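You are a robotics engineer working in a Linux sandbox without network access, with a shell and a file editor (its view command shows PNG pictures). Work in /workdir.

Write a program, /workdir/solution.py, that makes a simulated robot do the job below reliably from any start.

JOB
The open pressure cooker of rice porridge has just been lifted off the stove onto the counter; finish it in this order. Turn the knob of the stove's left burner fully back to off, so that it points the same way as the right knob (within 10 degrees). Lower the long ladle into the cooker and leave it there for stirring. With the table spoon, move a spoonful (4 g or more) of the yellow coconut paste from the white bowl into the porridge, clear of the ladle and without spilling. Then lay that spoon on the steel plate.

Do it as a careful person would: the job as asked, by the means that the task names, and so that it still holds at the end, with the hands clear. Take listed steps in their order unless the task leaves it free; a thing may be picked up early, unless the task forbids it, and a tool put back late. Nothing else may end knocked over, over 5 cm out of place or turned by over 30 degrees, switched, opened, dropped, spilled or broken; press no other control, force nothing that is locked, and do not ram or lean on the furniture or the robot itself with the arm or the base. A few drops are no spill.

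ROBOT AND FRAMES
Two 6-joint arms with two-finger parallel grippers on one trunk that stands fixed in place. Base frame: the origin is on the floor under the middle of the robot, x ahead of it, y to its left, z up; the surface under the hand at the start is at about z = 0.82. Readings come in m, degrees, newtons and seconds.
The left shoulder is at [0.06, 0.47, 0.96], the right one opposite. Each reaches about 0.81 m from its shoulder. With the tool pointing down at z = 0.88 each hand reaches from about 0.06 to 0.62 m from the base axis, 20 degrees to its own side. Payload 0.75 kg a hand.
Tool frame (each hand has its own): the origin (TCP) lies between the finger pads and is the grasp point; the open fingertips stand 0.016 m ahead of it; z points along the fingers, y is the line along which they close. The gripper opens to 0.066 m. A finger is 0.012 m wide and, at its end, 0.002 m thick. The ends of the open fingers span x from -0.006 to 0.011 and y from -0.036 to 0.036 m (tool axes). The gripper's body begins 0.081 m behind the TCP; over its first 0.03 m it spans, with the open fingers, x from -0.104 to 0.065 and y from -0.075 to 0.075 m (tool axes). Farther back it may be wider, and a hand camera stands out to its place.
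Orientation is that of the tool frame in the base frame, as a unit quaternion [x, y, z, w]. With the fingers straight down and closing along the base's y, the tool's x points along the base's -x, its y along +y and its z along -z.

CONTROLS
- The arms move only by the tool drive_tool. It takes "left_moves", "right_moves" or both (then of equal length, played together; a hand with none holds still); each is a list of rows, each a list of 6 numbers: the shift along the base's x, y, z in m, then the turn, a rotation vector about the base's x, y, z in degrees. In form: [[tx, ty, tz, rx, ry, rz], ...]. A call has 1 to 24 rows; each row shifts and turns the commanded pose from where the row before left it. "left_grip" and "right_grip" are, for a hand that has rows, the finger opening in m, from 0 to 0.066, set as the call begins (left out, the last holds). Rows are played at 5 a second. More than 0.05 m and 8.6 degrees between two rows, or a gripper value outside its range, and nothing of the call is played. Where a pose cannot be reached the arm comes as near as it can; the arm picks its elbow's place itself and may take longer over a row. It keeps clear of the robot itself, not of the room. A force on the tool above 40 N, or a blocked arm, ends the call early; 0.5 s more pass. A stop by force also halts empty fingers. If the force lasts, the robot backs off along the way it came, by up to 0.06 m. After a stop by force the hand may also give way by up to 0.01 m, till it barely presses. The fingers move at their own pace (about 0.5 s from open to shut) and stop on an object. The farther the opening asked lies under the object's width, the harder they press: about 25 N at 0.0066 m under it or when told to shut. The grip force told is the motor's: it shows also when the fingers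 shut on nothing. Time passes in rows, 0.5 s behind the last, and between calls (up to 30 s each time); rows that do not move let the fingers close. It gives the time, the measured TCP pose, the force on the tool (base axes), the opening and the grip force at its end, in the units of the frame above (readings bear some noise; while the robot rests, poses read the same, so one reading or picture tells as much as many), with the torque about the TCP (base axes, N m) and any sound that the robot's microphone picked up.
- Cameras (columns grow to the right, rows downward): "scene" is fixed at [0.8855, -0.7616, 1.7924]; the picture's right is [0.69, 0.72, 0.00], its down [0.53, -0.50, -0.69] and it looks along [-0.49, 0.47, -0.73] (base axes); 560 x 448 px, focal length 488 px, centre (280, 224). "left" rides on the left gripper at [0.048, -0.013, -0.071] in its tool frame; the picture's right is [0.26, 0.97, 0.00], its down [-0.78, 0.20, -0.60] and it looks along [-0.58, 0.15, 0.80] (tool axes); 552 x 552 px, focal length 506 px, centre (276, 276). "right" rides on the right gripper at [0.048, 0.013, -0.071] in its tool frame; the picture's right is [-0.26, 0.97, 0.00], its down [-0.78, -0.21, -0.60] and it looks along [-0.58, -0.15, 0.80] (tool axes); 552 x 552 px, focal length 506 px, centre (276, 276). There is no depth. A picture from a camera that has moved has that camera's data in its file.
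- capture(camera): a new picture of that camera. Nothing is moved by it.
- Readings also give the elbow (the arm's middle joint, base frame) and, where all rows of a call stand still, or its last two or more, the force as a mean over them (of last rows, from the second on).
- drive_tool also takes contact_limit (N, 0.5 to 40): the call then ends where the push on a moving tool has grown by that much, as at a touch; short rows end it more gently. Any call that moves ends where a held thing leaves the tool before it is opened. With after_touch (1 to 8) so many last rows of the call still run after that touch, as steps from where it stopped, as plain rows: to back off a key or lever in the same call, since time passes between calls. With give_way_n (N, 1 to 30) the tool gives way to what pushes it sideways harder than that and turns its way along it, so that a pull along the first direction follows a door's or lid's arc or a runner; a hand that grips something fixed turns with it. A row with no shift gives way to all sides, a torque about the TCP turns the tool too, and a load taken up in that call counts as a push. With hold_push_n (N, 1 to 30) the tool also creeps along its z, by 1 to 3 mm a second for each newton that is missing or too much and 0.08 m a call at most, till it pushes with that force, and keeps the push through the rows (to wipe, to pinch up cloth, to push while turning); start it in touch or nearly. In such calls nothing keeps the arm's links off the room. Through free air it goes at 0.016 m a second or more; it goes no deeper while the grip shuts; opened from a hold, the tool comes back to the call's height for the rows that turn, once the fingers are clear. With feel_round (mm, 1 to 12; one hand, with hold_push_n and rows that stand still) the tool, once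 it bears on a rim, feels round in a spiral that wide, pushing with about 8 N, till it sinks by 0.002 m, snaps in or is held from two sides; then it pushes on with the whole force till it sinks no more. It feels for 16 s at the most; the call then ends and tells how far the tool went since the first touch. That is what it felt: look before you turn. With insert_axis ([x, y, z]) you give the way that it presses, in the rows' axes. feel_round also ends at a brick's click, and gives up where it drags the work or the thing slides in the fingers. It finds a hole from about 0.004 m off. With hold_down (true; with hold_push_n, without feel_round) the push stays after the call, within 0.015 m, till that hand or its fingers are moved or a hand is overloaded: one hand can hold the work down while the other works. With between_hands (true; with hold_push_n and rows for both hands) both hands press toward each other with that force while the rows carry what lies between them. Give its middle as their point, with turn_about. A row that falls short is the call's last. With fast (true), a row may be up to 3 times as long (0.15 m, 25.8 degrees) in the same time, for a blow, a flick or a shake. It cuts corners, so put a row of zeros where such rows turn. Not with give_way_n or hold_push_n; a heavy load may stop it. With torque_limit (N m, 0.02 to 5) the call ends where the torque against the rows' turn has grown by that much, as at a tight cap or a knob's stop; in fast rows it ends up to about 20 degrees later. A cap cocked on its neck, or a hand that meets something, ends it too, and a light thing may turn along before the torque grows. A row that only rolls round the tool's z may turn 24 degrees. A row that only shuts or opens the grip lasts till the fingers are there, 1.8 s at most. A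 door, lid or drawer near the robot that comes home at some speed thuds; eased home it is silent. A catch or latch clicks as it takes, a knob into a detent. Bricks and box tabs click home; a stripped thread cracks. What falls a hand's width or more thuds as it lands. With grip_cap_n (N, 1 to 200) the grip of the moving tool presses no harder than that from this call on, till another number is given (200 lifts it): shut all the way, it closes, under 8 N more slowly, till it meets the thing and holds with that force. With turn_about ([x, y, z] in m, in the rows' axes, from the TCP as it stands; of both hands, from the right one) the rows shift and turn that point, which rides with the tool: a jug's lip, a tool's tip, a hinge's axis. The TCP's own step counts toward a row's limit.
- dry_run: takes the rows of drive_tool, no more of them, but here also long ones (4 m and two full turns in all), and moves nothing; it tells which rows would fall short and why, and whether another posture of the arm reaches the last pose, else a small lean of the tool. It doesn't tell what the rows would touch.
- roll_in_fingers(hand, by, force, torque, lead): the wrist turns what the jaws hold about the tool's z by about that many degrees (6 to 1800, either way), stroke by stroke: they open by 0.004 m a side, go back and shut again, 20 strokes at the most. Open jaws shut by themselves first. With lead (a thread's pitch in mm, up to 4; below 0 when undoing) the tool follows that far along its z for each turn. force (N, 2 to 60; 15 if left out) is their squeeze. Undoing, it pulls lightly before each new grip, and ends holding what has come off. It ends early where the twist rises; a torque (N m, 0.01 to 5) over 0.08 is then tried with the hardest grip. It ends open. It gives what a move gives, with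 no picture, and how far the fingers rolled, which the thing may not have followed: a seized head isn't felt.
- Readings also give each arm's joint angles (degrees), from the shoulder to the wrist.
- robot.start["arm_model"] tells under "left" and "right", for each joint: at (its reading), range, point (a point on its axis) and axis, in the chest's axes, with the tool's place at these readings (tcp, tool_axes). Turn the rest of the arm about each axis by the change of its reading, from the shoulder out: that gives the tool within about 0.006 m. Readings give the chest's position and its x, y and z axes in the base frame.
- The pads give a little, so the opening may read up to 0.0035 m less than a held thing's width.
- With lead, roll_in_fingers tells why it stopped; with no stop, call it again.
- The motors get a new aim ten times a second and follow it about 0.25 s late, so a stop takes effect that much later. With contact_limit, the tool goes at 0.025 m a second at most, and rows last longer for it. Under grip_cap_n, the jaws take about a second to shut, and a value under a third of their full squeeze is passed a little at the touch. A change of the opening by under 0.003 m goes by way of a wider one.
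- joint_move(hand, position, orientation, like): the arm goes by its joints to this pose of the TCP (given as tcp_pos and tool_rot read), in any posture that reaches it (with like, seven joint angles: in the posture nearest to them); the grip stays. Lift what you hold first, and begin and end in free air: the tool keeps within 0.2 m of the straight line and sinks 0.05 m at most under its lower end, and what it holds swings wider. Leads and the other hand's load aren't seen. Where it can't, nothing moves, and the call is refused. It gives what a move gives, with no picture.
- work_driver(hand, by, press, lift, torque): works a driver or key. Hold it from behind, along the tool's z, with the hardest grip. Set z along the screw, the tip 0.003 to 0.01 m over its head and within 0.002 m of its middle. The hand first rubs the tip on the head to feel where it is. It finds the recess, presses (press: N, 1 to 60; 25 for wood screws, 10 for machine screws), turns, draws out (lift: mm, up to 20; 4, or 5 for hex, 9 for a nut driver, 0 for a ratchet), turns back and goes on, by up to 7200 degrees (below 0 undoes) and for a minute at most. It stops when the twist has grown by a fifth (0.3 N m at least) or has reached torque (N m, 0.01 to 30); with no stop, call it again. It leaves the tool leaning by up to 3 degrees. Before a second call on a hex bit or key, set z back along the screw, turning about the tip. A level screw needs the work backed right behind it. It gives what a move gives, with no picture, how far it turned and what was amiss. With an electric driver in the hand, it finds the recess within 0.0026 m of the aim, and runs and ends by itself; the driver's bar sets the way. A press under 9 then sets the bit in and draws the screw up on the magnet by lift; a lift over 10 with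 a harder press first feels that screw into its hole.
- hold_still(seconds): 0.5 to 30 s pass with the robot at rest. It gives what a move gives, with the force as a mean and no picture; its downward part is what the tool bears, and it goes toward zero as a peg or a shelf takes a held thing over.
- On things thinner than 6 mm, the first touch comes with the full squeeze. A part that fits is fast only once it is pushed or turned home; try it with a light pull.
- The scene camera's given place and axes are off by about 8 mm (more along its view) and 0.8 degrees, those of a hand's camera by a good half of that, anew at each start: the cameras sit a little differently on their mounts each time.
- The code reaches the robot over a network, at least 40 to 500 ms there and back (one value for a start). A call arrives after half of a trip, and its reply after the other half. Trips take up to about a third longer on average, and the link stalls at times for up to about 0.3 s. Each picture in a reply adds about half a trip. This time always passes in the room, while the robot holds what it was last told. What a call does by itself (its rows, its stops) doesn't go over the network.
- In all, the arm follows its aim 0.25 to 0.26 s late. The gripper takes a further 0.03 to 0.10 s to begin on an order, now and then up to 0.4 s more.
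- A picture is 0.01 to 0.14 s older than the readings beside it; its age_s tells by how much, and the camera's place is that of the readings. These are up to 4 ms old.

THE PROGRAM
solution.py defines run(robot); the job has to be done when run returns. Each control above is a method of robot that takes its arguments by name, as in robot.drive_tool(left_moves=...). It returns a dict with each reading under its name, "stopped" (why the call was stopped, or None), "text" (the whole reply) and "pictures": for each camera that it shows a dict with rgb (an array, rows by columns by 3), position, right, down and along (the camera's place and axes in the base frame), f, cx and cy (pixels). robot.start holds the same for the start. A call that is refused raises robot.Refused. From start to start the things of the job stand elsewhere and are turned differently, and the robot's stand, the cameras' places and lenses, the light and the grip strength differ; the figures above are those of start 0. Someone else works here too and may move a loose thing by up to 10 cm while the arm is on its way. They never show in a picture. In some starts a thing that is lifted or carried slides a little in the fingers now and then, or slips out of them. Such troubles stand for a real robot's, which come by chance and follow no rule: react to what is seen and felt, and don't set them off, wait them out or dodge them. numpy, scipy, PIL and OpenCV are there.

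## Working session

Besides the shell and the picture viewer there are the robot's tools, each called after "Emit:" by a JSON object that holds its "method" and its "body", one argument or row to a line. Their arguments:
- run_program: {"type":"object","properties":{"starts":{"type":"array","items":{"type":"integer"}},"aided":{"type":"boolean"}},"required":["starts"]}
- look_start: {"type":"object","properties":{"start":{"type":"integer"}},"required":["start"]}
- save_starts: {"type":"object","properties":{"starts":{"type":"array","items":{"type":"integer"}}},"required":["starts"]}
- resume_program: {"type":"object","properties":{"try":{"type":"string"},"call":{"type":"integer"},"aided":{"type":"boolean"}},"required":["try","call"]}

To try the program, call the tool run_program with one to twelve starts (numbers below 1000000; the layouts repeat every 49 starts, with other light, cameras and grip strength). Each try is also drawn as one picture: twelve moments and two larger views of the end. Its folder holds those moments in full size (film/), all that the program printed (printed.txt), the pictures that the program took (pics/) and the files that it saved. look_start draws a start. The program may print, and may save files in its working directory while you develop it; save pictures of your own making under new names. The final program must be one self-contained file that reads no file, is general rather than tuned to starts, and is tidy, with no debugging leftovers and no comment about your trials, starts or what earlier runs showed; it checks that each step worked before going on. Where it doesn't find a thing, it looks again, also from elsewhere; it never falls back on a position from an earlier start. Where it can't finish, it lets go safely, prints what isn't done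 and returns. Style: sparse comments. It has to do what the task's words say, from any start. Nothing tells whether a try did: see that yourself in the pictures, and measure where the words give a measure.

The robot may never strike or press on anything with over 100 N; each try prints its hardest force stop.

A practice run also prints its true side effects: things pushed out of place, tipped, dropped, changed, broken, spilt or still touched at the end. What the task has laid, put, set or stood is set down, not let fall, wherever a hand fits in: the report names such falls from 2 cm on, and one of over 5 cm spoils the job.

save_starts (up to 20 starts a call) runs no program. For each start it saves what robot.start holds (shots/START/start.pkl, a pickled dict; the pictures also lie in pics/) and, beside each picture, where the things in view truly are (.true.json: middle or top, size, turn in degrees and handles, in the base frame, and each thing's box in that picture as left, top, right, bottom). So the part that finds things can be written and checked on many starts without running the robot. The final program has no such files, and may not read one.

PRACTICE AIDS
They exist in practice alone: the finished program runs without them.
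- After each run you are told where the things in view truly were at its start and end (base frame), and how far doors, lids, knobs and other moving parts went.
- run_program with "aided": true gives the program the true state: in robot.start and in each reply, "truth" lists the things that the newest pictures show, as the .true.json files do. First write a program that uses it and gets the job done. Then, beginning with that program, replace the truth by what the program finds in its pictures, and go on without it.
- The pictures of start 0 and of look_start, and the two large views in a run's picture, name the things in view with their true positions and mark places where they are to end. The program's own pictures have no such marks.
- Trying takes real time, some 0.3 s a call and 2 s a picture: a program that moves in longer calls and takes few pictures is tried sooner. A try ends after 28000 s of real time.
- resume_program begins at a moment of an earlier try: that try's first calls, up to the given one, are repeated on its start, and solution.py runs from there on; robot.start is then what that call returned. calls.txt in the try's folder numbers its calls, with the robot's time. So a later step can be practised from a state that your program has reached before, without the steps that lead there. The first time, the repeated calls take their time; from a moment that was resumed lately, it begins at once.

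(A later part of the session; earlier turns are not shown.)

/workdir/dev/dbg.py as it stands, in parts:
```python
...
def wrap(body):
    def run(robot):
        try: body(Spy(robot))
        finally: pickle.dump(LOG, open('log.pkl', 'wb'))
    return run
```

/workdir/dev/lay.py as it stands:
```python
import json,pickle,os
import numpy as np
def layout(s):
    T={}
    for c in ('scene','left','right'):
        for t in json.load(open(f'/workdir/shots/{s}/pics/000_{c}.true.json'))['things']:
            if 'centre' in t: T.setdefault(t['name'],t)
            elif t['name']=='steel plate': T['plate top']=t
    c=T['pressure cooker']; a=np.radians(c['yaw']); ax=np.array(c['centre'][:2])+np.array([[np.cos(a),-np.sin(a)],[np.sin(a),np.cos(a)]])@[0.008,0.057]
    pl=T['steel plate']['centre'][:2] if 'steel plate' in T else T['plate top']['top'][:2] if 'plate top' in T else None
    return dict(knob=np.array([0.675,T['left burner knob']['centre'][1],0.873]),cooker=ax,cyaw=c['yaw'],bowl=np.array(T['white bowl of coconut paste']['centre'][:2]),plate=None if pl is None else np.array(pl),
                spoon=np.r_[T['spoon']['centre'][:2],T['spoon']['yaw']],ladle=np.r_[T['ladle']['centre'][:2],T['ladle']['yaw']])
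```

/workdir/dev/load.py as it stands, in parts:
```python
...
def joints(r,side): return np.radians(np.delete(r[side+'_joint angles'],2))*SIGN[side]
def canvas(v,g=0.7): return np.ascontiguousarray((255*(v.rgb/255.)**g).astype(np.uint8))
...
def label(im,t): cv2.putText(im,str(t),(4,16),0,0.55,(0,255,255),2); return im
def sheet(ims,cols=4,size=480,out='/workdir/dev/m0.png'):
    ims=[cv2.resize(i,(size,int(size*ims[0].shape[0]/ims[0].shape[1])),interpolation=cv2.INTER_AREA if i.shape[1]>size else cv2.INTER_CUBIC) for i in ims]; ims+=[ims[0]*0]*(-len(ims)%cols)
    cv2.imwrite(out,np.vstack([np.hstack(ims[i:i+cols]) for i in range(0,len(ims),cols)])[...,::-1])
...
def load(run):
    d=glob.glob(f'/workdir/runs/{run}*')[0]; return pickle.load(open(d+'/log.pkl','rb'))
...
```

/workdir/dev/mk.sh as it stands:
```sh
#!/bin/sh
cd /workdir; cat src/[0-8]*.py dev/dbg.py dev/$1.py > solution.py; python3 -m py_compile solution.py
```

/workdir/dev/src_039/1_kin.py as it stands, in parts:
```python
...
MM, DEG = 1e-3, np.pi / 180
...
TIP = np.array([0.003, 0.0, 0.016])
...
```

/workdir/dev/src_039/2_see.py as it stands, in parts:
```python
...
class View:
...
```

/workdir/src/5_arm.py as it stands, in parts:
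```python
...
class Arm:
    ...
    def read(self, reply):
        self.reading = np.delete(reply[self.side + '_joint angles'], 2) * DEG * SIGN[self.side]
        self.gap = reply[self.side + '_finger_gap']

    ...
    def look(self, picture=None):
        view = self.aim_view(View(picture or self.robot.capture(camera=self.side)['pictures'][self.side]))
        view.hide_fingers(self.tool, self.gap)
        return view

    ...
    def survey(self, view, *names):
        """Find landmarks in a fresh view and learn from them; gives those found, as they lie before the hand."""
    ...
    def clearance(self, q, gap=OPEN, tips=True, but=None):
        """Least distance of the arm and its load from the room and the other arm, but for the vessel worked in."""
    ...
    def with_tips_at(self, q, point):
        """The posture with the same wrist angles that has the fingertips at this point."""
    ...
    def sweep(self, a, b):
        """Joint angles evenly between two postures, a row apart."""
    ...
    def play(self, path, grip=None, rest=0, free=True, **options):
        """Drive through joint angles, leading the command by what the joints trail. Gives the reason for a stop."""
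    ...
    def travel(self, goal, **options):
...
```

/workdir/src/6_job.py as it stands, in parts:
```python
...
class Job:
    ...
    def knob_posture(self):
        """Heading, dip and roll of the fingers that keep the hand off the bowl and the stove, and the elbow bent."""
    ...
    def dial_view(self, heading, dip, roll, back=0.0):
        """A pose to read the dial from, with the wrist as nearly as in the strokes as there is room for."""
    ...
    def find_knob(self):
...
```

Emit:
{"method": "run_program", "body": {
  "starts": [0,17,39,31,49,66,88,80,2,4,13,1],
  "aided": true
}}

```text
start 0: the program crashed; ended at 19 s after 11 calls; force stops 0; side effects: none; picture: runs/040_start0/film.png
truly, at the start (base frame, m): left burner knob middle [0.666, -0.03, 0.873], turned to 90.0 degrees (shut 0.0, open 180.0); ladle middle [0.322, -0.579, 0.825], turned -87.0 degrees; pressure cooker middle [0.506, -0.277, 0.89], turned 6.0 degrees; spoon middle [0.281, 0.014, 0.829], turned -72.0 degrees; white bowl of coconut paste middle [0.492, 0.043, 0.85], turned 138.0 degrees; steel plate top [0.358, 0.412, 0.821], turned 6.0 degrees; steel plate middle [0.358, 0.412, 0.83], turned 6.0 degrees; steel bowl middle [0.585, 0.46, 0.845], turned -90.0 degrees; steel bowl middle [0.58, 0.605, 0.845], turned -90.0 degrees
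truly, at the end (base frame, m): left burner knob middle [0.666, -0.03, 0.873], turned to -0.0 degrees (shut 0.0, open 180.0); ladle middle [0.322, -0.579, 0.825], turned -87.0 degrees; pressure cooker middle [0.506, -0.277, 0.89], turned 6.0 degrees; spoon middle [0.281, 0.014, 0.829], turned -72.0 degrees; white bowl of coconut paste middle [0.492, 0.043, 0.85], turned 138.0 degrees; lighter button middle [0.717, -0.182, 0.916], slid to -0.0 (shut 0.0, open 0.014); left burner head middle [0.844, 0.0, 0.914], turned -90.0 degrees; left pan support middle [0.844, 0.0, 0.919], turned -90.0 degrees; pressure weight middle [0.735, 0.215, 0.837], turned -90.0 degrees; gas lighter middle [0.805, -0.189, 0.915], turned -94.0 degrees; gas stove middle [0.824, -0.197, 0.867], turned -90.0 degrees; right burner knob middle [0.666, -0.341, 0.873], turned to 0.0 degrees (shut 0.0, open 180.0); steel bowl middle [0.585, 0.46, 0.845], turned -90.0 degrees
truly, parts that move: left burner knob turns from 0 (shut) to 180 (open) degrees: 90 at the start, -0 to 90 on the way, -0 at the end; lighter button slides from 0 (shut) to 14 (open) mm: -0 at the start, -0 to -0 on the way, -0 at the end; right burner knob turns from 0 (shut) to 180 (open) degrees: 0 at the start, 0 to 0 on the way, 0 at the end
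Traceback (most recent call last):
  File "solution.py", line 1382, in run
    try: body(Spy(robot))
         ~~~~^^^^^^^^^^^^
  File "solution.py", line 1389, in body
    print([(r['t'], next((t.get('now') for t in r.get('truth', []) if t['name'] == 'left burner knob'), None)) for n, k, r in LOG if n == 'capture'][1:], NOW[0])
            ~^^^^^
KeyError: 't'

start 17: the program crashed; ended at 27 s after 14 calls; force stops 0; side effects: none; picture: runs/040_start17/film.png
truly, at the start (base frame, m): left burner knob middle [0.666, -0.03, 0.873], turned to 90.0 degrees (shut 0.0, open 180.0); ladle middle [0.298, -0.447, 0.825], turned -89.0 degrees; pressure cooker middle [0.432, -0.227, 0.89], turned 0.0 degrees; spoon middle [0.312, 0.061, 0.829], turned 22.0 degrees; white bowl of coconut paste middle [0.496, 0.071, 0.85], turned -10.0 degrees; steel plate top [0.378, 0.302, 0.821], turned -11.0 degrees; steel plate middle [0.378, 0.302, 0.83], turned -11.0 degrees
truly, at the end (base frame, m): left burner knob middle [0.666, -0.031, 0.873], turned to -0.0 degrees (shut 0.0, open 180.0); ladle middle [0.298, -0.447, 0.825], turned -89.0 degrees; pressure cooker middle [0.432, -0.227, 0.89], turned 0.0 degrees; spoon middle [0.312, 0.061, 0.829], turned 22.0 degrees; white bowl of coconut paste middle [0.493, 0.073, 0.85], turned -11.0 degrees; lighter button middle [0.717, -0.183, 0.916], slid to -0.0 (shut 0.0, open 0.014); left burner head middle [0.845, -0.001, 0.914], turned -90.0 degrees; left pan support middle [0.845, -0.001, 0.919], turned -90.0 degrees; gas lighter middle [0.806, -0.189, 0.915], turned -94.0 degrees; gas stove middle [0.825, -0.197, 0.867], turned -90.0 degrees; steel plate middle [0.378, 0.302, 0.83], turned -11.0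 degrees; right burner knob middle [0.667, -0.342, 0.873], turned to 0.0 degrees (shut 0.0, open 180.0); steel bowl middle [0.585, 0.46, 0.845], turned -90.0 degrees
truly, parts that move: left burner knob turns from 0 (shut) to 180 (open) degrees: 90 at the start, -0 to 90 on the way, -0 at the end; lighter button slides from 0 (shut) to 14 (open) mm: -0 at the start, -0 to -0 on the way, -0 at the end; right burner knob turns from 0 (shut) to 180 (open) degrees: 0 at the start, 0 to 0 on the way, 0 at the end
Traceback (most recent call last):
  File "solution.py", line 1382, in run
    try: body(Spy(robot))
         ~~~~^^^^^^^^^^^^
  File "solution.py", line 1389, in body
    print([(r['t'], next((t.get('now') for t in r.get('truth', []) if t['name'] == 'left burner knob'), None)) for n, k, r in LOG if n == 'capture'][1:], NOW[0])
            ~^^^^^
KeyError: 't'

start 39: the program crashed; ended at 20 s after 13 calls; force stops 1, the hardest at 40 N; side effects: none; picture: runs/040_start39/film.png
truly, at the start (base frame, m): left burner knob middle [0.666, -0.03, 0.873], turned to 90.0 degrees (shut 0.0, open 180.0); ladle middle [0.298, -0.447, 0.825], turned -89.0 degrees; pressure cooker middle [0.492, -0.289, 0.89], turned -5.0 degrees; spoon middle [0.296, 0.077, 0.829], turned 112.0 degrees; white bowl of coconut paste middle [0.472, 0.042, 0.85], turned -56.0 degrees; steel plate top [0.309, 0.315, 0.821], turned 84.0 degrees; steel plate middle [0.309, 0.315, 0.83], turned 84.0 degrees; steel bowl middle [0.585, 0.46, 0.845], turned -90.0 degrees; steel bowl middle [0.58, 0.605, 0.845], turned -90.0 degrees
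truly, at the end (base frame, m): left burner knob middle [0.667, -0.031, 0.873], turned to -0.0 degrees (shut 0.0, open 180.0); ladle middle [0.298, -0.447, 0.825], turned -89.0 degrees; pressure cooker middle [0.492, -0.289, 0.89], turned -5.0 degrees; spoon middle [0.296, 0.077, 0.829], turned 112.0 degrees; white bowl of coconut paste middle [0.472, 0.042, 0.85], turned -56.0 degrees; steel plate top [0.309, 0.315, 0.821], turned 84.0 degrees; lighter button middle [0.718, -0.183, 0.916], slid to -0.0 (shut 0.0, open 0.014); pressure weight middle [0.735, 0.215, 0.837], turned -90.0 degrees; left burner head middle [0.845, -0.001, 0.914], turned -90.0 degrees; left pan support middle [0.845, -0.001, 0.919], turned -90.0 degrees; gas lighter middle [0.806, -0.189, 0.915], turned -94.0 degrees; gas stove middle [0.825, -0.198, 0.867], turned -90.0 degrees; right burner knob middle [0.667, -0.342, 0.873], turned to 0.0 degrees (shut 0.0, open 180.0); steel plate middle [0.309, 0.315, 0.83], turned 84.0 degrees; steel bowl middle [0.585, 0.46, 0.845], turned -90.0 degrees
truly, parts that move: left burner knob turns from 0 (shut) to 180 (open) degrees: 90 at the start, -0 to 90 on the way, -0 at the end; lighter button slides from 0 (shut) to 14 (open) mm: -0 at the start, -0 to -0 on the way, -0 at the end; right burner knob turns from 0 (shut) to 180 (open) degrees: 0 at the start, 0 to 0 on the way, 0 at the end
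 !! #5 ['stopped in row 20 (left hand): at 40 N (the reading']
Traceback (most recent call last):
  File "solution.py", line 1382, in run
    try: body(Spy(robot))
         ~~~~^^^^^^^^^^^^
  File "solution.py", line 1389, in body
    print([(r['t'], next((t.get('now') for t in r.get('truth', []) if t['name'] == 'left burner knob'), None)) for n, k, r in LOG if n == 'capture'][1:], NOW[0])
            ~^^^^^
KeyError: 't'

start 31: the program crashed; ended at 22 s after 11 calls; force stops 0; side effects: none; picture: runs/040_start31/film.png
truly, at the start (base frame, m): left burner knob middle [0.666, 0.02, 0.873], turned to 90.0 degrees (shut 0.0, open 180.0); ladle middle [0.29, -0.165, 0.825], turned 98.0 degrees; pressure cooker middle [0.503, -0.3, 0.89], turned 12.0 degrees; spoon middle [0.32, 0.11, 0.829], turned -60.0 degrees; white bowl of coconut paste middle [0.499, 0.059, 0.85], turned -134.0 degrees; steel plate top [0.366, 0.364, 0.821], turned -63.0 degrees; steel plate middle [0.366, 0.364, 0.83], turned -63.0 degrees
truly, at the end (base frame, m): left burner knob middle [0.666, 0.02, 0.873], turned to -0.0 degrees (shut 0.0, open 180.0); ladle middle [0.29, -0.165, 0.825], turned 98.0 degrees; pressure cooker middle [0.503, -0.3, 0.89], turned 12.0 degrees; spoon middle [0.32, 0.11, 0.829], turned -60.0 degrees; white bowl of coconut paste middle [0.499, 0.059, 0.85], turned -134.0 degrees; steel plate top [0.366, 0.364, 0.821], turned -63.0 degrees; pressure weight middle [0.735, 0.265, 0.837], turned -90.0 degrees; left burner head middle [0.844, 0.05, 0.914], turned -90.0 degrees; left pan support middle [0.844, 0.05, 0.919], turned -90.0 degrees; lighter button middle [0.717, -0.133, 0.916], slid to -0.0 (shut 0.0, open 0.014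); gas lighter middle [0.805, -0.139, 0.915], turned -94.0 degrees; steel plate middle [0.366, 0.364, 0.83], turned -63.0 degrees; gas stove middle [0.824, -0.147, 0.867], turned -90.0 degrees; steel bowl middle [0.585, 0.51, 0.845], turned -90.0 degrees; right burner knob middle [0.666, -0.291, 0.873], turned to 0.0 degrees (shut 0.0, open 180.0)
truly, parts that move: left burner knob turns from 0 (shut) to 180 (open) degrees: 90 at the start, -0 to 90 on the way, -0 at the end; lighter button slides from 0 (shut) to 14 (open) mm: -0 at the start, -0 to -0 on the way, -0 at the end; right burner knob turns from 0 (shut) to 180 (open) degrees: 0 at the start, 0 to 0 on the way, 0 at the end
Traceback (most recent call last):
  File "solution.py", line 1382, in run
    try: body(Spy(robot))
         ~~~~^^^^^^^^^^^^
  File "solution.py", line 1389, in body
    print([(r['t'], next((t.get('now') for t in r.get('truth', []) if t['name'] == 'left burner knob'), None)) for n, k, r in LOG if n == 'capture'][1:], NOW[0])
            ~^^^^^
KeyError: 't'

start 49: the program crashed; ended at 22 s after 11 calls; force stops 0; side effects: none; picture: runs/040_start49/film.png
truly, at the start (base frame, m): left burner knob middle [0.666, -0.03, 0.873], turned to 90.0 degrees (shut 0.0, open 180.0); ladle middle [0.322, -0.579, 0.825], turned -87.0 degrees; pressure cooker middle [0.506, -0.277, 0.89], turned 6.0 degrees; spoon middle [0.281, 0.014, 0.829], turned -73.0 degrees; white bowl of coconut paste middle [0.492, 0.043, 0.85], turned 138.0 degrees; steel plate top [0.358, 0.412, 0.821], turned 6.0 degrees
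truly, at the end (base frame, m): left burner knob middle [0.666, -0.03, 0.873], turned to -0.0 degrees (shut 0.0, open 180.0); ladle middle [0.322, -0.579, 0.825], turned -87.0 degrees; pressure cooker middle [0.506, -0.277, 0.89], turned 6.0 degrees; spoon middle [0.281, 0.014, 0.829], turned -73.0 degrees; white bowl of coconut paste middle [0.492, 0.043, 0.85], turned 138.0 degrees; steel plate top [0.358, 0.412, 0.821], turned 6.0 degrees; lighter button middle [0.717, -0.183, 0.916], slid to -0.0 (shut 0.0, open 0.014); left burner head middle [0.844, 0.0, 0.914], turned -90.0 degrees; left pan support middle [0.844, 0.0, 0.919], turned -90.0 degrees; gas lighter middle [0.805, -0.189, 0.915], turned -94.0 degrees; gas stove middle [0.824, -0.197, 0.867], turned -90.0 degrees; right burner knob middle [0.666, -0.341, 0.873], turned to 0.0 degrees (shut 0.0, open 180.0)
truly, parts that move: left burner knob turns from 0 (shut) to 180 (open) degrees: 90 at the start, -0 to 90 on the way, -0 at the end; lighter button slides from 0 (shut) to 14 (open) mm: -0 at the start, -0 to -0 on the way, -0 at the end; right burner knob turns from 0 (shut) to 180 (open) degrees: 0 at the start, 0 to 0 on the way, 0 at the end
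Traceback (most recent call last):
  File "solution.py", line 1382, in run
    try: body(Spy(robot))
         ~~~~^^^^^^^^^^^^
  File "solution.py", line 1389, in body
    print([(r['t'], next((t.get('now') for t in r.get('truth', []) if t['name'] == 'left burner knob'), None)) for n, k, r in LOG if n == 'capture'][1:], NOW[0])
            ~^^^^^
KeyError: 't'

start 66: the program crashed; ended at 55 s after 26 calls; force stops 0; side effects: the machine was left at fault (leak stove); picture: runs/040_start66/film.png
truly, at the start (base frame, m): left burner knob middle [0.666, -0.03, 0.873], turned to 90.0 degrees (shut 0.0, open 180.0); ladle middle [0.298, -0.447, 0.825], turned -89.0 degrees; pressure cooker middle [0.432, -0.227, 0.89], turned 0.0 degrees; spoon middle [0.312, 0.061, 0.829], turned 22.0 degrees; white bowl of coconut paste middle [0.496, 0.071, 0.85], turned -10.0 degrees; steel plate top [0.378, 0.302, 0.821], turned -11.0 degrees; steel plate middle [0.378, 0.302, 0.83], turned -11.0 degrees
truly, at the end (base frame, m): left burner knob middle [0.667, -0.032, 0.873], turned to -0.0 degrees (shut 0.0, open 180.0); ladle middle [0.298, -0.447, 0.825], turned -89.0 degrees; pressure cooker middle [0.432, -0.227, 0.89], turned 0.0 degrees; spoon middle [0.312, 0.061, 0.829], turned 22.0 degrees; white bowl of coconut paste middle [0.493, 0.072, 0.85], turned -11.0 degrees; steel plate top [0.378, 0.302, 0.821], turned -11.0 degrees; lighter button middle [0.718, -0.184, 0.916], slid to -0.0 (shut 0.0, open 0.014); left burner head middle [0.845, -0.001, 0.914], turned -90.0 degrees; left pan support middle [0.845, -0.001, 0.919], turned -90.0 degrees; gas lighter middle [0.806, -0.19, 0.915], turned -94.0 degrees; gas stove middle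 [0.826, -0.198, 0.867], turned -90.0 degrees; steel plate middle [0.378, 0.302, 0.83], turned -11.0 degrees; right burner knob middle [0.667, -0.343, 0.873], turned to 0.0 degrees (shut 0.0, open 180.0)
truly, parts that move: left burner knob turns from 0 (shut) to 180 (open) degrees: 90 at the start, -0 to 90 on the way, -0 at the end; lighter button slides from 0 (shut) to 14 (open) mm: -0 at the start, -0 to -0 on the way, -0 at the end; right burner knob turns from 0 (shut) to 180 (open) degrees: 0 at the start, 0 to 0 on the way, 0 at the end
Traceback (most recent call last):
  File "solution.py", line 1382, in run
    try: body(Spy(robot))
         ~~~~^^^^^^^^^^^^
  File "solution.py", line 1389, in body
    print([(r['t'], next((t.get('now') for t in r.get('truth', []) if t['name'] == 'left burner knob'), None)) for n, k, r in LOG if n == 'capture'][1:], NOW[0])
            ~^^^^^
KeyError: 't'

start 88: the program crashed; ended at 14 s after 8 calls; force stops 0; side effects: none; picture: runs/040_start88/film.png
truly, at the start (base frame, m): left burner knob middle [0.666, -0.03, 0.873], turned to 90.0 degrees (shut 0.0, open 180.0); ladle middle [0.298, -0.447, 0.825], turned -89.0 degrees; pressure cooker middle [0.492, -0.289, 0.89], turned -5.0 degrees; spoon middle [0.296, 0.077, 0.829], turned 112.0 degrees; white bowl of coconut paste middle [0.472, 0.042, 0.85], turned -56.0 degrees; steel plate top [0.309, 0.315, 0.821], turned 84.0 degrees; steel plate middle [0.309, 0.315, 0.83], turned 84.0 degrees; steel bowl middle [0.585, 0.46, 0.845], turned -90.0 degrees; steel bowl middle [0.58, 0.605, 0.845], turned -90.0 degrees
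truly, at the end (base frame, m): left burner knob middle [0.666, -0.03, 0.873], turned to 0.3 degrees (shut 0.0, open 180.0); ladle middle [0.298, -0.447, 0.825], turned -89.0 degrees; pressure cooker middle [0.492, -0.289, 0.89], turned -5.0 degrees; spoon middle [0.296, 0.077, 0.829], turned 112.0 degrees; white bowl of coconut paste middle [0.472, 0.042, 0.85], turned -56.0 degrees; steel plate top [0.309, 0.315, 0.821], turned 84.0 degrees; lighter button middle [0.716, -0.182, 0.916], slid to -0.0 (shut 0.0, open 0.014); pressure weight middle [0.735, 0.215, 0.837], turned -90.0 degrees; left burner head middle [0.844, 0.0, 0.914], turned -90.0 degrees; left pan support middle [0.844, 0.0, 0.919], turned -90.0 degrees; gas lighter middle [0.805, -0.189, 0.915], turned -94.0 degrees; gas stove middle [0.824, -0.197, 0.867], turned -90.0 degrees; right burner knob middle [0.666, -0.341, 0.873], turned to 0.0 degrees (shut 0.0, open 180.0); steel plate middle [0.309, 0.315, 0.83], turned 84.0 degrees; steel bowl middle [0.585, 0.46, 0.845], turned -90.0 degrees
truly, parts that move: left burner knob turns from 0 (shut) to 180 (open) degrees: 90 at the start, 0.3 to 90 on the way, 0.3 at the end; lighter button slides from 0 (shut) to 14 (open) mm: -0 at the start, -0 to -0 on the way, -0 at the end; right burner knob turns from 0 (shut) to 180 (open) degrees: 0 at the start, 0 to 0 on the way, 0 at the end
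Traceback (most recent call last):
  File "solution.py", line 1382, in run
    try: body(Spy(robot))
         ~~~~^^^^^^^^^^^^
  File "solution.py", line 1389, in body
    print([(r['t'], next((t.get('now') for t in r.get('truth', []) if t['name'] == 'left burner knob'), None)) for n, k, r in LOG if n == 'capture'][1:], NOW[0])
            ~^^^^^
KeyError: 't'

start 80: the program crashed; ended at 18 s after 11 calls; force stops 0; side effects: none; picture: runs/040_start80/film.png
truly, at the start (base frame, m): left burner knob middle [0.666, 0.02, 0.873], turned to 90.0 degrees (shut 0.0, open 180.0); ladle middle [0.29, -0.165, 0.825], turned 98.0 degrees; pressure cooker middle [0.503, -0.3, 0.89], turned 12.0 degrees; spoon middle [0.32, 0.11, 0.829], turned -60.0 degrees; white bowl of coconut paste middle [0.499, 0.059, 0.85], turned -134.0 degrees; steel plate top [0.366, 0.364, 0.821], turned -63.0 degrees; steel plate middle [0.366, 0.364, 0.83], turned -63.0 degrees
truly, at the end (base frame, m): left burner knob middle [0.666, 0.02, 0.873], turned to -0.0 degrees (shut 0.0, open 180.0); ladle middle [0.29, -0.165, 0.825], turned 98.0 degrees; pressure cooker middle [0.503, -0.3, 0.89], turned 12.0 degrees; spoon middle [0.32, 0.11, 0.829], turned -60.0 degrees; white bowl of coconut paste middle [0.499, 0.059, 0.85], turned -134.0 degrees; pressure weight middle [0.735, 0.265, 0.837], turned -90.0 degrees; left burner head middle [0.844, 0.05, 0.914], turned -90.0 degrees; left pan support middle [0.844, 0.05, 0.919], turned -90.0 degrees; lighter button middle [0.717, -0.132, 0.916], slid to -0.0 (shut 0.0, open 0.014); gas lighter middle [0.805, -0.139, 0.915], turned -94.0 degrees; steel plate middle [0.366, 0.364, 0.83], turned -63.0 degrees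; gas stove middle [0.824, -0.147, 0.867], turned -90.0 degrees; steel bowl middle [0.585, 0.51, 0.845], turned -90.0 degrees; right burner knob middle [0.666, -0.291, 0.873], turned to 0.0 degrees (shut 0.0, open 180.0)
truly, parts that move: left burner knob turns from 0 (shut) to 180 (open) degrees: 90 at the start, -0 to 90 on the way, -0 at the end; lighter button slides from 0 (shut) to 14 (open) mm: -0 at the start, -0 to -0 on the way, -0 at the end; right burner knob turns from 0 (shut) to 180 (open) degrees: 0 at the start, 0 to 0 on the way, 0 at the end
Traceback (most recent call last):
  File "solution.py", line 1382, in run
    try: body(Spy(robot))
         ~~~~^^^^^^^^^^^^
  File "solution.py", line 1389, in body
    print([(r['t'], next((t.get('now') for t in r.get('truth', []) if t['name'] == 'left burner knob'), None)) for n, k, r in LOG if n == 'capture'][1:], NOW[0])
            ~^^^^^
KeyError: 't'

start 2: the program crashed; ended at 31 s after 18 calls; force stops 2, the hardest at 40 N; side effects: none; picture: runs/040_start2/film.png
truly, at the start (base frame, m): left burner knob middle [0.666, 0.02, 0.873], turned to 90.0 degrees (shut 0.0, open 180.0); ladle middle [0.298, -0.397, 0.825], turned -89.0 degrees; pressure cooker middle [0.432, -0.177, 0.89], turned 0.0 degrees; spoon middle [0.305, 0.096, 0.829], turned -168.0 degrees; white bowl of coconut paste middle [0.49, 0.099, 0.85], turned -85.0 degrees; steel plate top [0.336, 0.323, 0.821], turned 160.0 degrees; steel plate middle [0.336, 0.323, 0.83], turned 160.0 degrees
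truly, at the end (base frame, m): left burner knob middle [0.667, 0.018, 0.873], turned to 0.0 degrees (shut 0.0, open 180.0); ladle middle [0.298, -0.397, 0.825], turned -89.0 degrees; pressure cooker middle [0.432, -0.177, 0.89], turned 0.0 degrees; spoon middle [0.305, 0.096, 0.829], turned -168.0 degrees; white bowl of coconut paste middle [0.49, 0.099, 0.85], turned -85.0 degrees; steel plate top [0.336, 0.323, 0.821], turned 160.0 degrees; lighter button middle [0.718, -0.134, 0.916], slid to -0.0 (shut 0.0, open 0.014); left burner head middle [0.845, 0.049, 0.914], turned -90.0 degrees; left pan support middle [0.845, 0.049, 0.919], turned -90.0 degrees; gas lighter middle [0.806, -0.14, 0.915], turned -94.0 degrees; gas stove middle [0.825, -0.148, 0.867], turned -90.0 degrees; steel plate middle [0.336, 0.323, 0.83], turned 160.0 degrees; right burner knob middle [0.667, -0.293, 0.873], turned to 0.0 degrees (shut 0.0, open 180.0)
truly, parts that move: left burner knob turns from 0 (shut) to 180 (open) degrees: 90 at the start, -0 to 90 on the way, 0 at the end; lighter button slides from 0 (shut) to 14 (open) mm: -0 at the start, -0 to -0 on the way, -0 at the end; right burner knob turns from 0 (shut) to 180 (open) degrees: 0 at the start, 0 to 0 on the way, 0 at the end
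 !! #8 ['stopped in row 10 (left hand): at 40 N (the reading']
 !! #13 ['stopped in row 10 (left hand): at 40 N (the reading']
Traceback (most recent call last):
  File "solution.py", line 1382, in run
    try: body(Spy(robot))
         ~~~~^^^^^^^^^^^^
  File "solution.py", line 1389, in body
    print([(r['t'], next((t.get('now') for t in r.get('truth', []) if t['name'] == 'left burner knob'), None)) for n, k, r in LOG if n == 'capture'][1:], NOW[0])
            ~^^^^^
KeyError: 't'

start 4: the program crashed; ended at 32 s after 18 calls; force stops 0; side effects: none; picture: runs/040_start4/film.png
truly, at the start (base frame, m): left burner knob middle [0.666, 0.02, 0.873], turned to 90.0 degrees (shut 0.0, open 180.0); ladle middle [0.298, -0.397, 0.825], turned -89.0 degrees; pressure cooker middle [0.507, -0.201, 0.89], turned 7.0 degrees; spoon middle [0.31, 0.113, 0.829], turned -125.0 degrees; white bowl of coconut paste middle [0.469, 0.092, 0.85], turned 5.0 degrees; steel plate top [0.352, 0.372, 0.821], turned 156.0 degrees; steel plate middle [0.352, 0.372, 0.83], turned 156.0 degrees
truly, at the end (base frame, m): left burner knob middle [0.666, 0.02, 0.873], turned to -0.0 degrees (shut 0.0, open 180.0); ladle middle [0.298, -0.397, 0.825], turned -89.0 degrees; pressure cooker middle [0.507, -0.202, 0.89], turned 6.0 degrees; spoon middle [0.31, 0.113, 0.829], turned -125.0 degrees; white bowl of coconut paste middle [0.469, 0.092, 0.85], turned 5.0 degrees; steel plate top [0.352, 0.372, 0.821], turned 156.0 degrees; lighter button middle [0.717, -0.133, 0.916], slid to -0.0 (shut 0.0, open 0.014); left burner head middle [0.844, 0.05, 0.914], turned -90.0 degrees; left pan support middle [0.844, 0.05, 0.919], turned -90.0 degrees;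 pressure weight middle [0.735, 0.265, 0.837], turned -90.0 degrees; gas lighter middle [0.805, -0.139, 0.915], turned -94.0 degrees; gas stove middle [0.824, -0.147, 0.867], turned -90.0 degrees; right burner knob middle [0.666, -0.291, 0.873], turned to 0.0 degrees (shut 0.0, open 180.0); steel plate middle [0.352, 0.372, 0.83], turned 156.0 degrees
truly, parts that move: left burner knob turns from 0 (shut) to 180 (open) degrees: 90 at the start, -0 to 90 on the way, -0 at the end; lighter button slides from 0 (shut) to 14 (open) mm: -0 at the start, -0 to -0 on the way, -0 at the end; right burner knob turns from 0 (shut) to 180 (open) degrees: 0 at the start, 0 to 0 on the way, 0 at the end
Traceback (most recent call last):
  File "solution.py", line 1382, in run
    try: body(Spy(robot))
         ~~~~^^^^^^^^^^^^
  File "solution.py", line 1389, in body
    print([(r['t'], next((t.get('now') for t in r.get('truth', []) if t['name'] == 'left burner knob'), None)) for n, k, r in LOG if n == 'capture'][1:], NOW[0])
            ~^^^^^
KeyError: 't'

start 13: the program crashed; ended at 14 s after 8 calls; force stops 0; side effects: none; picture: runs/040_start13/film.png
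truly, at the start (base frame, m): left burner knob middle [0.666, 0.07, 0.873], turned to 90.0 degrees (shut 0.0, open 180.0); ladle middle [0.298, -0.347, 0.825], turned -89.0 degrees; pressure cooker middle [0.495, -0.164, 0.89], turned 5.0 degrees; spoon middle [0.276, 0.023, 0.829], turned 92.0 degrees; white bowl of coconut paste middle [0.409, 0.119, 0.85], turned -96.0 degrees; steel plate top [0.366, 0.467, 0.821], turned 157.0 degrees; steel plate middle [0.366, 0.467, 0.83], turned 157.0 degrees
truly, at the end (base frame, m): left burner knob middle [0.666, 0.07, 0.873], turned to -0.0 degrees (shut 0.0, open 180.0); ladle middle [0.298, -0.347, 0.825], turned -89.0 degrees; pressure cooker middle [0.495, -0.164, 0.89], turned 5.0 degrees; spoon middle [0.276, 0.023, 0.829], turned 92.0 degrees; white bowl of coconut paste middle [0.409, 0.119, 0.85], turned -96.0 degrees; steel plate top [0.366, 0.467, 0.821], turned 157.0 degrees; lighter button middle [0.717, -0.082, 0.916], slid to -0.0 (shut 0.0, open 0.014); left burner head middle [0.844, 0.1, 0.914], turned -90.0 degrees; left pan support middle [0.844, 0.1, 0.919], turned -90.0 degrees; gas lighter middle [0.805, -0.089, 0.915], turned -94.0 degrees; gas stove middle [0.824, -0.097, 0.867], turned -90.0 degrees; right burner knob middle [0.666, -0.241, 0.873], turned to 0.0 degrees (shut 0.0, open 180.0); steel plate middle [0.366, 0.467, 0.83], turned 157.0 degrees
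truly, parts that move: left burner knob turns from 0 (shut) to 180 (open) degrees: 90 at the start, -0 to 90 on the way, -0 at the end; lighter button slides from 0 (shut) to 14 (open) mm: -0 at the start, -0 to -0 on the way, -0 at the end; right burner knob turns from 0 (shut) to 180 (open) degrees: 0 at the start, 0 to 0 on the way, 0 at the end
Traceback (most recent call last):
  File "solution.py", line 1382, in run
    try: body(Spy(robot))
         ~~~~^^^^^^^^^^^^
  File "solution.py", line 1389, in body
    print([(r['t'], next((t.get('now') for t in r.get('truth', []) if t['name'] == 'left burner knob'), None)) for n, k, r in LOG if n == 'capture'][1:], NOW[0])
            ~^^^^^
KeyError: 't'

start 1: the program crashed; ended at 25 s after 12 calls; force stops 1, the hardest at 40 N; side effects: none; picture: runs/040_start1/film.png
truly, at the start (base frame, m): left burner knob middle [0.666, 0.02, 0.873], turned to 90.0 degrees (shut 0.0, open 180.0); ladle middle [0.301, -0.163, 0.825], turned 88.0 degrees; pressure cooker middle [0.476, -0.243, 0.89], turned 5.0 degrees; spoon middle [0.292, 0.101, 0.829], turned 155.0 degrees; white bowl of coconut paste middle [0.488, 0.166, 0.85], turned 96.0 degrees; steel plate top [0.386, 0.447, 0.821], turned -92.0 degrees
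truly, at the end (base frame, m): left burner knob middle [0.666, 0.02, 0.873], turned to 4.8 degrees (shut 0.0, open 180.0); ladle middle [0.301, -0.163, 0.825], turned 88.0 degrees; pressure cooker middle [0.476, -0.243, 0.89], turned 5.0 degrees; spoon middle [0.292, 0.101, 0.829], turned 155.0 degrees; white bowl of coconut paste middle [0.488, 0.166, 0.85], turned 96.0 degrees; steel plate top [0.386, 0.447, 0.821], turned -92.0 degrees; lighter button middle [0.717, -0.133, 0.916], slid to -0.0 (shut 0.0, open 0.014); left burner head middle [0.845, 0.05, 0.914], turned -90.0 degrees; left pan support middle [0.845, 0.05, 0.919], turned -90.0 degrees; gas lighter middle [0.805, -0.139, 0.915], turned -94.0 degrees; gas stove middle [0.824, -0.147, 0.867], turned -90.0 degrees; right burner knob middle [0.666, -0.291, 0.873], turned to 0.0 degrees (shut 0.0, open 180.0); steel plate middle [0.386, 0.447, 0.83], turned -92.0 degrees
truly, parts that move: left burner knob turns from 0 (shut) to 180 (open) degrees: 90 at the start, 1.6 to 90 on the way, 4.8 at the end; lighter button slides from 0 (shut) to 14 (open) mm: -0 at the start, -0 to -0 on the way, -0 at the end; right burner knob turns from 0 (shut) to 180 (open) degrees: 0 at the start, 0 to 0 on the way, 0 at the end
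 !! #8 ['stopped in row 20 (left hand): at 40 N (the reading']
Traceback (most recent call last):
  File "solution.py", line 1382, in run
    try: body(Spy(robot))
         ~~~~^^^^^^^^^^^^
  File "solution.py", line 1389, in body
    print([(r['t'], next((t.get('now') for t in r.get('truth', []) if t['name'] == 'left burner knob'), None)) for n, k, r in LOG if n == 'capture'][1:], NOW[0])
            ~^^^^^
KeyError: 't'
```

```bash
cd /workdir/dev; cat > t27.py <<'E'
exec(open('/workdir/dev/load.py').read())
for d in sorted(glob.glob(f'/workdir/runs/{sys.argv[1]}_*')):
    run=d.split('/')[-1]; L=pickle.load(open(d+'/log.pkl','rb')); T={}; out=[]; t=0; q=None
    for i,(n,k,r) in enumerate(L):
        for x in r.get('truth',[]):
            if 'centre' in x: T[x['name']]=x
        t=r.get('t',t)
        if n=='drive_tool' and k.get('left_grip')==0 and len(k['left_moves'])>5: out.append(f"<{(joints(r,'left')/DEG).round().astype(int)[3:]}{'!' if r['stopped'] else ''}>")
        if n=='capture' and 'left' in r['pictures'] and t<60: out.append(f"{T['left burner knob'].get('now')}")
    print(run,' '.join(out[:22]))
E
python3 t27.py 040; python3 t27.py 039 | cut -c1-150
```

```text
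040_start0 90.0 90.0 <[ -2  14 -48]> 41.3 <[ -1  14 -49]> -0.0
040_start1 90.0 90.0 <[ 52  19 -51]> 56.1 <[ 50  19 -48]!> 4.8
040_start13 90.0 90.0 <[ 20  29 -48]> -0.0
040_start17 90.0 90.0 <[-47  11  33]> 89.8 <[-76   9  37]> 32.7 <[-74   9  35]> -0.0
040_start2 90.0 90.0 <[ -6  19 -37]> 22.1 <[ -6  20 -36]!> 8.9 <[ -6  21 -35]!> 0.0
040_start31 90.0 90.0 <[-49  24  63]> 34.6 <[-49  25  63]> -0.0
040_start39 90.0 90.0 <[-83  10  67]!> 6.1 <[-84  11  67]> -0.0
040_start4 90.0 90.0 <[ 17  23 -18]> 90.0 <[ 16  23 -18]> 48.0 <[ 15  24 -16]> 36.9 <[ 16  23 -18]> -0.0
040_start49 90.0 90.0 <[ 46  13 -98]> 50.9 <[ 45  13 -97]> -0.0
040_start66 90.0 90.0 <[-45  11  30]> 89.6 <[-44  11  29]> 89.5 <[-46  11  32]> 88.4 <[-44  11  30]> 87.0 <[-76   9  36]> 63.6 <[-73   9  34]> 25.9 <[-72   9  33]> -0.0
040_start80 90.0 90.0 <[-48  24  63]> 39.1 <[-48  25  63]> -0.0
040_start88 90.0 90.0 <[-89  10  73]> 0.3
039_start0 90.0 90.0 <[ 11  22 -38]> -0.0 -0.0 -0.0 -0.0
039_start1 90.0 90.0 <[ 69  21 -90]> -0.0 -0.0
039_start13 90.0 90.0 <[ 20  30 -48]> -0.0 -0.0 -0.0
039_start17 90.0 90.0 <[-43  11  28]> 89.4 <[-45  10  71]> 49.0 <[ 10  35 -11]!> 49.0 <[ 8 35 -8]!> 49.0 <[ 6 36 -7]!> 49.0
039_start2 90.0 90.0 <[ 27  23 -50]> -0.0 -0.0 -0.0
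039_start3 90.0 90.0 <[ 20  24 -40]> -0.0 -0.0 -0.0 -0.0
039_start4 90.0 90.0 <[10 15 -9]> 90.0 <[ 9 16 -8]> 24.9 <[ 22  18 -24]> -0.0 -0.0 -0.0
039_start8 90.0 90.0 <[ 23  19 -43]> -0.0 -0.0 -0.0
```

```bash
cd /workdir; cat > dev/x10.py <<'E'
def body(robot):
    job = Job(robot); arm = job.left
    job.find_knob()
    posture, angles = job.knob_posture()
    arm.travel(job.dial_view(*angles))
    seen = arm.survey(arm.look(), 'knob').get('knob')
    posture, angles = job.knob_posture()
    print(angles, (posture / DEG).round(), 'clear', round(arm.clearance(posture, 0, False) * 1e3), 'seen-place', (seen.p - arm.places['knob']) * 1e3)
    y, more = -12 + 8 * np.tan(max(angles[0], -50) * DEG), 0
    down = [(-29, y + 2, 28), (-19, y, 18), (-19, y, 6), (-19, y, -6), (-20, y, -10 - more), (-23, y, 12), (-29, y + 2, 32), (-30, 14, 33), (-29, 34, 32)]
    across = [(-26, 33, 29), (-20, 32, 18), (-17, 30, 9), (-16, 25, 8), (-16, 11, 11), (-21, -3 - more, 13), (-34, 2, 20)]
    for i, point in enumerate(down + across):
        q = arm.with_tips_at(posture, arm.places['knob'] + np.array(point) * MM)
        arm.play(arm.sweep(arm.joints, q), grip=0, free=False)
        if i in (1, 2, 3, 4, 11, 12, 13, 14):
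            arm.look()
            print(np.round(point), (arm.tool @ TIP - arm.places['knob']) * 1e3 - point, TRUE['left burner knob']['now'], end=' | ')
        if i == 4: robot.capture(camera='scene'); job.right.look()
    for k in range(5):
        pass
run = wrap(body)
E
dev/mk.sh x10
```

```text
(no output)
```

Emit:
{"method": "run_program", "body": {
  "starts": [66,4,1,0],
  "aided": true
}}

```text
start 66: the program ran to its end; ended at 26 s after 30 calls; force stops 0; side effects: the machine was left at fault (leak stove); picture: runs/041_start66/film.png
truly, at the start (base frame, m): left burner knob middle [0.666, -0.03, 0.873], turned to 90.0 degrees (shut 0.0, open 180.0); ladle middle [0.298, -0.447, 0.825], turned -89.0 degrees; pressure cooker middle [0.432, -0.227, 0.89], turned 0.0 degrees; spoon middle [0.312, 0.061, 0.829], turned 22.0 degrees; white bowl of coconut paste middle [0.496, 0.071, 0.85], turned -10.0 degrees; steel plate top [0.378, 0.302, 0.821], turned -11.0 degrees; steel plate middle [0.378, 0.302, 0.83], turned -11.0 degrees
truly, at the end (base frame, m): left burner knob middle [0.666, -0.03, 0.873], turned to 86.8 degrees (shut 0.0, open 180.0); ladle middle [0.298, -0.447, 0.825], turned -89.0 degrees; pressure cooker middle [0.432, -0.227, 0.89], turned 0.0 degrees; spoon middle [0.312, 0.061, 0.829], turned 22.0 degrees; white bowl of coconut paste middle [0.496, 0.071, 0.85], turned -10.0 degrees; lighter button middle [0.717, -0.183, 0.916], slid to -0.0 (shut 0.0, open 0.014); left pan support middle [0.844, 0.0, 0.919], turned -90.0 degrees; left burner head middle [0.844, 0.0, 0.914], turned -90.0 degrees; gas lighter middle [0.805, -0.189, 0.915], turned -94.0 degrees; gas stove middle [0.824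, -0.197, 0.867], turned -90.0 degrees; right burner knob middle [0.666, -0.341, 0.873], turned to 0.0 degrees (shut 0.0, open 180.0); right pan support middle [0.843, -0.371, 0.919], turned -90.0 degrees; right burner head middle [0.843, -0.371, 0.914], turned -90.0 degrees; steel plate middle [0.378, 0.302, 0.83], turned -11.0 degrees
truly, parts that move: left burner knob turns from 0 (shut) to 180 (open) degrees: 90 at the start, 86.8 to 90 on the way, 86.8 at the end; lighter button slides from 0 (shut) to 14 (open) mm: -0 at the start, -0 to -0 on the way, -0 at the end; right burner knob turns from 0 (shut) to 180 (open) degrees: 0 at the start, 0 to 0 on the way, 0 at the end
(-48, 20, -45) [-40.  69.  34. -50.  10.   7.] clear 5 seen-place [-0.3 -0.2  0.1]
[-19. -21.  18.] [-0.4  0.5 -1. ] 90.0 | [-19. -21.   6.] [1.1 0.2 1.1] 88.6 | [-19. -21.  -6.] [ 2.2 -1.1 13.5] 87.1 | [-20. -21. -10.] [ 2.7 -0.9 17.2] 86.9 | [-17  30   9] [ 1.3  0.  -1.2] 86.9 | [-16  25   8] [ 0.3 -0.  -2.7] 86.9 | [-16  11  11] [ 1.   0.5 -1.3] 87.1 | [-21  -3  13] [ 1.6  0.7 -0.5] 87.1 |

start 4: the program ran to its end; ended at 23 s after 30 calls; force stops 0; side effects: none; picture: runs/041_start4/film.png
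truly, at the start (base frame, m): left burner knob middle [0.666, 0.02, 0.873], turned to 90.0 degrees (shut 0.0, open 180.0); ladle middle [0.298, -0.397, 0.825], turned -89.0 degrees; pressure cooker middle [0.507, -0.201, 0.89], turned 7.0 degrees; spoon middle [0.31, 0.113, 0.829], turned -125.0 degrees; white bowl of coconut paste middle [0.469, 0.092, 0.85], turned 5.0 degrees; steel plate top [0.352, 0.372, 0.821], turned 156.0 degrees; steel plate middle [0.352, 0.372, 0.83], turned 156.0 degrees
truly, at the end (base frame, m): left burner knob middle [0.666, 0.02, 0.873], turned to 48.5 degrees (shut 0.0, open 180.0); ladle middle [0.298, -0.397, 0.825], turned -89.0 degrees; pressure cooker middle [0.507, -0.201, 0.89], turned 7.0 degrees; spoon middle [0.31, 0.113, 0.829], turned -125.0 degrees; white bowl of coconut paste middle [0.469, 0.092, 0.85], turned 5.0 degrees; steel plate top [0.352, 0.372, 0.821], turned 156.0 degrees; lighter button middle [0.716, -0.132, 0.916], slid to -0.0 (shut 0.0, open 0.014); left pan support middle [0.844, 0.05, 0.919], turned -90.0 degrees; left burner head middle [0.844, 0.05, 0.914], turned -90.0 degrees; gas lighter middle [0.805, -0.139, 0.915], turned -94.0 degrees; gas stove middle [0.824, -0.147, 0.867], turned -90.0 degrees; pressure weight middle [0.735, 0.265, 0.837], turned -90.0 degrees; right burner knob middle [0.666, -0.291, 0.873], turned to 0.0 degrees (shut 0.0, open 180.0); right pan support middle [0.843, -0.321, 0.919], turned -90.0 degrees; right burner head middle [0.843, -0.321, 0.914], turned -90.0 degrees; steel plate middle [0.352, 0.372, 0.83], turned 156.0 degrees
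truly, parts that move: left burner knob turns from 0 (shut) to 180 (open) degrees: 90 at the start, 45.4 to 90 on the way, 48.5 at the end; lighter button slides from 0 (shut) to 14 (open) mm: -0 at the start, -0 to -0 on the way, -0 at the end; right burner knob turns from 0 (shut) to 180 (open) degrees: 0 at the start, 0 to 0 on the way, 0 at the end
(-32, 35, -45) [-40.  59.  44.  17.  22. -66.] clear 14 seen-place [3.2 1.2 0.1]
[-19. -17.  18.] [-0.6 -1.4  1. ] 90.0 | [-19. -17.   6.] [ 0.4 -0.5  0.3] 90.0 | [-19. -17.  -6.] [ 0.2 -2.2  7.3] 78.7 | [-20. -17. -10.] [ 1.5 -1.4  5.6] 64.8 | [-17  30   9] [2.4 1.4 2. ] 50.9 | [-16  25   8] [1.2 0.1 1.3] 50.9 | [-16  11  11] [5.4 5.1 4.7] 49.4 | [-21  -3  13] [ 0.2 -0.8 -0.8] 45.4 |

start 1: the program ran to its end; ended at 35 s after 30 calls; force stops 1, the hardest at 40 N; side effects: none; picture: runs/041_start1/film.png
truly, at the start (base frame, m): left burner knob middle [0.666, 0.02, 0.873], turned to 90.0 degrees (shut 0.0, open 180.0); ladle middle [0.301, -0.163, 0.825], turned 88.0 degrees; pressure cooker middle [0.476, -0.243, 0.89], turned 5.0 degrees; spoon middle [0.292, 0.101, 0.829], turned 155.0 degrees; white bowl of coconut paste middle [0.488, 0.166, 0.85], turned 96.0 degrees; steel plate top [0.386, 0.447, 0.821], turned -92.0 degrees
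truly, at the end (base frame, m): left burner knob middle [0.667, 0.019, 0.873], turned to -0.0 degrees (shut 0.0, open 180.0); ladle middle [0.301, -0.163, 0.825], turned 88.0 degrees; pressure cooker middle [0.476, -0.243, 0.89], turned 5.0 degrees; spoon middle [0.292, 0.101, 0.829], turned 155.0 degrees; white bowl of coconut paste middle [0.488, 0.166, 0.85], turned 96.0 degrees; steel plate top [0.386, 0.447, 0.821], turned -92.0 degrees; lighter button middle [0.718, -0.133, 0.916], slid to -0.0 (shut 0.0, open 0.014); left pan support middle [0.845, 0.049, 0.919], turned -90.0 degrees; left burner head middle [0.845, 0.049, 0.914], turned -90.0 degrees; gas lighter middle [0.806, -0.14, 0.915], turned -94.0 degrees; gas stove middle [0.825, -0.148, 0.867], turned -90.0 degrees; right burner knob middle [0.667, -0.292, 0.873], turned to 0.0 degrees (shut 0.0, open 180.0); right pan support middle [0.844, -0.322, 0.919], turned -90.0 degrees; right burner head middle [0.844, -0.322, 0.914], turned -90.0 degrees
truly, parts that move: left burner knob turns from 0 (shut) to 180 (open) degrees: 90 at the start, 0 to 90 on the way, -0 at the end; lighter button slides from 0 (shut) to 14 (open) mm: -0 at the start, -0 to -0 on the way, -0 at the end; right burner knob turns from 0 (shut) to 180 (open) degrees: 0 at the start, 0 to 0 on the way, 0 at the end
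(-28, 29, -20) [-44.  62.  44.  44.  20. -70.] clear 26 seen-place [-0.8 -1.   1.2]
[-19. -16.  18.] [ 0.5 -0.6 -0.1] 90.0 | [-19. -16.   6.] [ 2.3 -1.   2.8] 89.0 | [-19. -16.  -6.] [ 1.6 -1.1  8.8] 67.0 | [-20. -16. -10.] [ 1.2 -2.1  9.8] 34.8 | [-17  30   9] [ 0.9 -0.6  1.1] 34.6 | [-16  25   8] [2.1 0.5 2.1] 34.6 | [-16  11  11] [3.3 3.  1.2] 24.6 |  !! #28 ['stopped in row 1 (left hand): at 40 N (the readings']
[-21  -3  13] [10.6 12.5  4.4] 0.0 |

start 0: the program ran to its end; ended at 24 s after 30 calls; force stops 0; side effects: none; picture: runs/041_start0/film.png
truly, at the start (base frame, m): left burner knob middle [0.666, -0.03, 0.873], turned to 90.0 degrees (shut 0.0, open 180.0); ladle middle [0.322, -0.579, 0.825], turned -87.0 degrees; pressure cooker middle [0.506, -0.277, 0.89], turned 6.0 degrees; spoon middle [0.281, 0.014, 0.829], turned -72.0 degrees; white bowl of coconut paste middle [0.492, 0.043, 0.85], turned 138.0 degrees; steel plate top [0.358, 0.412, 0.821], turned 6.0 degrees; steel plate middle [0.358, 0.412, 0.83], turned 6.0 degrees; steel bowl middle [0.585, 0.46, 0.845], turned -90.0 degrees; steel bowl middle [0.58, 0.605, 0.845], turned -90.0 degrees
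truly, at the end (base frame, m): left burner knob middle [0.666, -0.03, 0.873], turned to 41.8 degrees (shut 0.0, open 180.0); ladle middle [0.322, -0.579, 0.825], turned -87.0 degrees; pressure cooker middle [0.506, -0.277, 0.89], turned 6.0 degrees; spoon middle [0.281, 0.014, 0.829], turned -72.0 degrees; white bowl of coconut paste middle [0.492, 0.043, 0.85], turned 138.0 degrees; steel plate top [0.358, 0.412, 0.821], turned 6.0 degrees; lighter button middle [0.717, -0.182, 0.916], slid to -0.0 (shut 0.0, open 0.014); left pan support middle [0.844, 0.0, 0.919], turned -90.0 degrees; left burner head middle [0.844, 0.0, 0.914], turned -90.0 degrees; gas lighter middle [0.805, -0.189, 0.915], turned -94.0 degrees; gas stove middle [0.824, -0.197, 0.867], turned -90.0 degrees; pressure weight middle [0.735, 0.215, 0.837], turned -90.0 degrees; right burner knob middle [0.666, -0.341, 0.873], turned to 0.0 degrees (shut 0.0, open 180.0); right pan support middle [0.843, -0.371, 0.919], turned -90.0 degrees; right burner head middle [0.843, -0.371, 0.914], turned -90.0 degrees
truly, parts that move: left burner knob turns from 0 (shut) to 180 (open) degrees: 90 at the start, 31.6 to 90 on the way, 41.8 at the end; lighter button slides from 0 (shut) to 14 (open) mm: -0 at the start, -0 to -0 on the way, -0 at the end; right burner knob turns from 0 (shut) to 180 (open) degrees: 0 at the start, 0 to 0 on the way, 0 at the end
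(-40, 26, -45) [-40.  67.  35.   0.  14. -45.] clear -5 seen-place [ 1.1 -0.1  0.3]
[-19. -19.  18.] [-0.7 -0.  -2.1] 90.0 | [-19. -19.   6.] [ 0.1 -0.7  1.8] 89.6 | [-19. -19.  -6.] [ 0.5 -1.9  8.1] 63.6 | [-20. -19. -10.] [ 1.8 -0.9  8.5] 60.6 | [-17  30   9] [ 1.4 -0.4  2.3] 58.4 | [-16  25   8] [ 1.3 -0.4  2. ] 58.4 | [-16  11  11] [4.6 4.6 4.4] 47.2 | [-21  -3  13] [7.7 5.9 8. ] 31.6 |
```

```bash
cd /workdir/dev; cat > t28.py <<'E'
exec(open('/workdir/dev/load.py').read())
ims=[]
for run in sys.argv[1:]:
    L=load(run); idx=[i for i,(n,k,r) in enumerate(L) if n=='capture' and 'left' in r['pictures']][2:]
    for i in [idx[j] for j in (1,2,3,5,6,7)]:
        im=canvas(View(L[i][2]['pictures']['left']),0.55)[::-1,::-1][140:440,126:426].copy()
        F=L[i-1][2].get('left_force')
        ims.append(label(im,f"{run[9:]} {i} {np.round(F).astype(int)}"))
sheet(ims,6,300)
E
python3 t28.py 041_start66 041_start4 041_start1 041_start0
```

```text
(no output)
```

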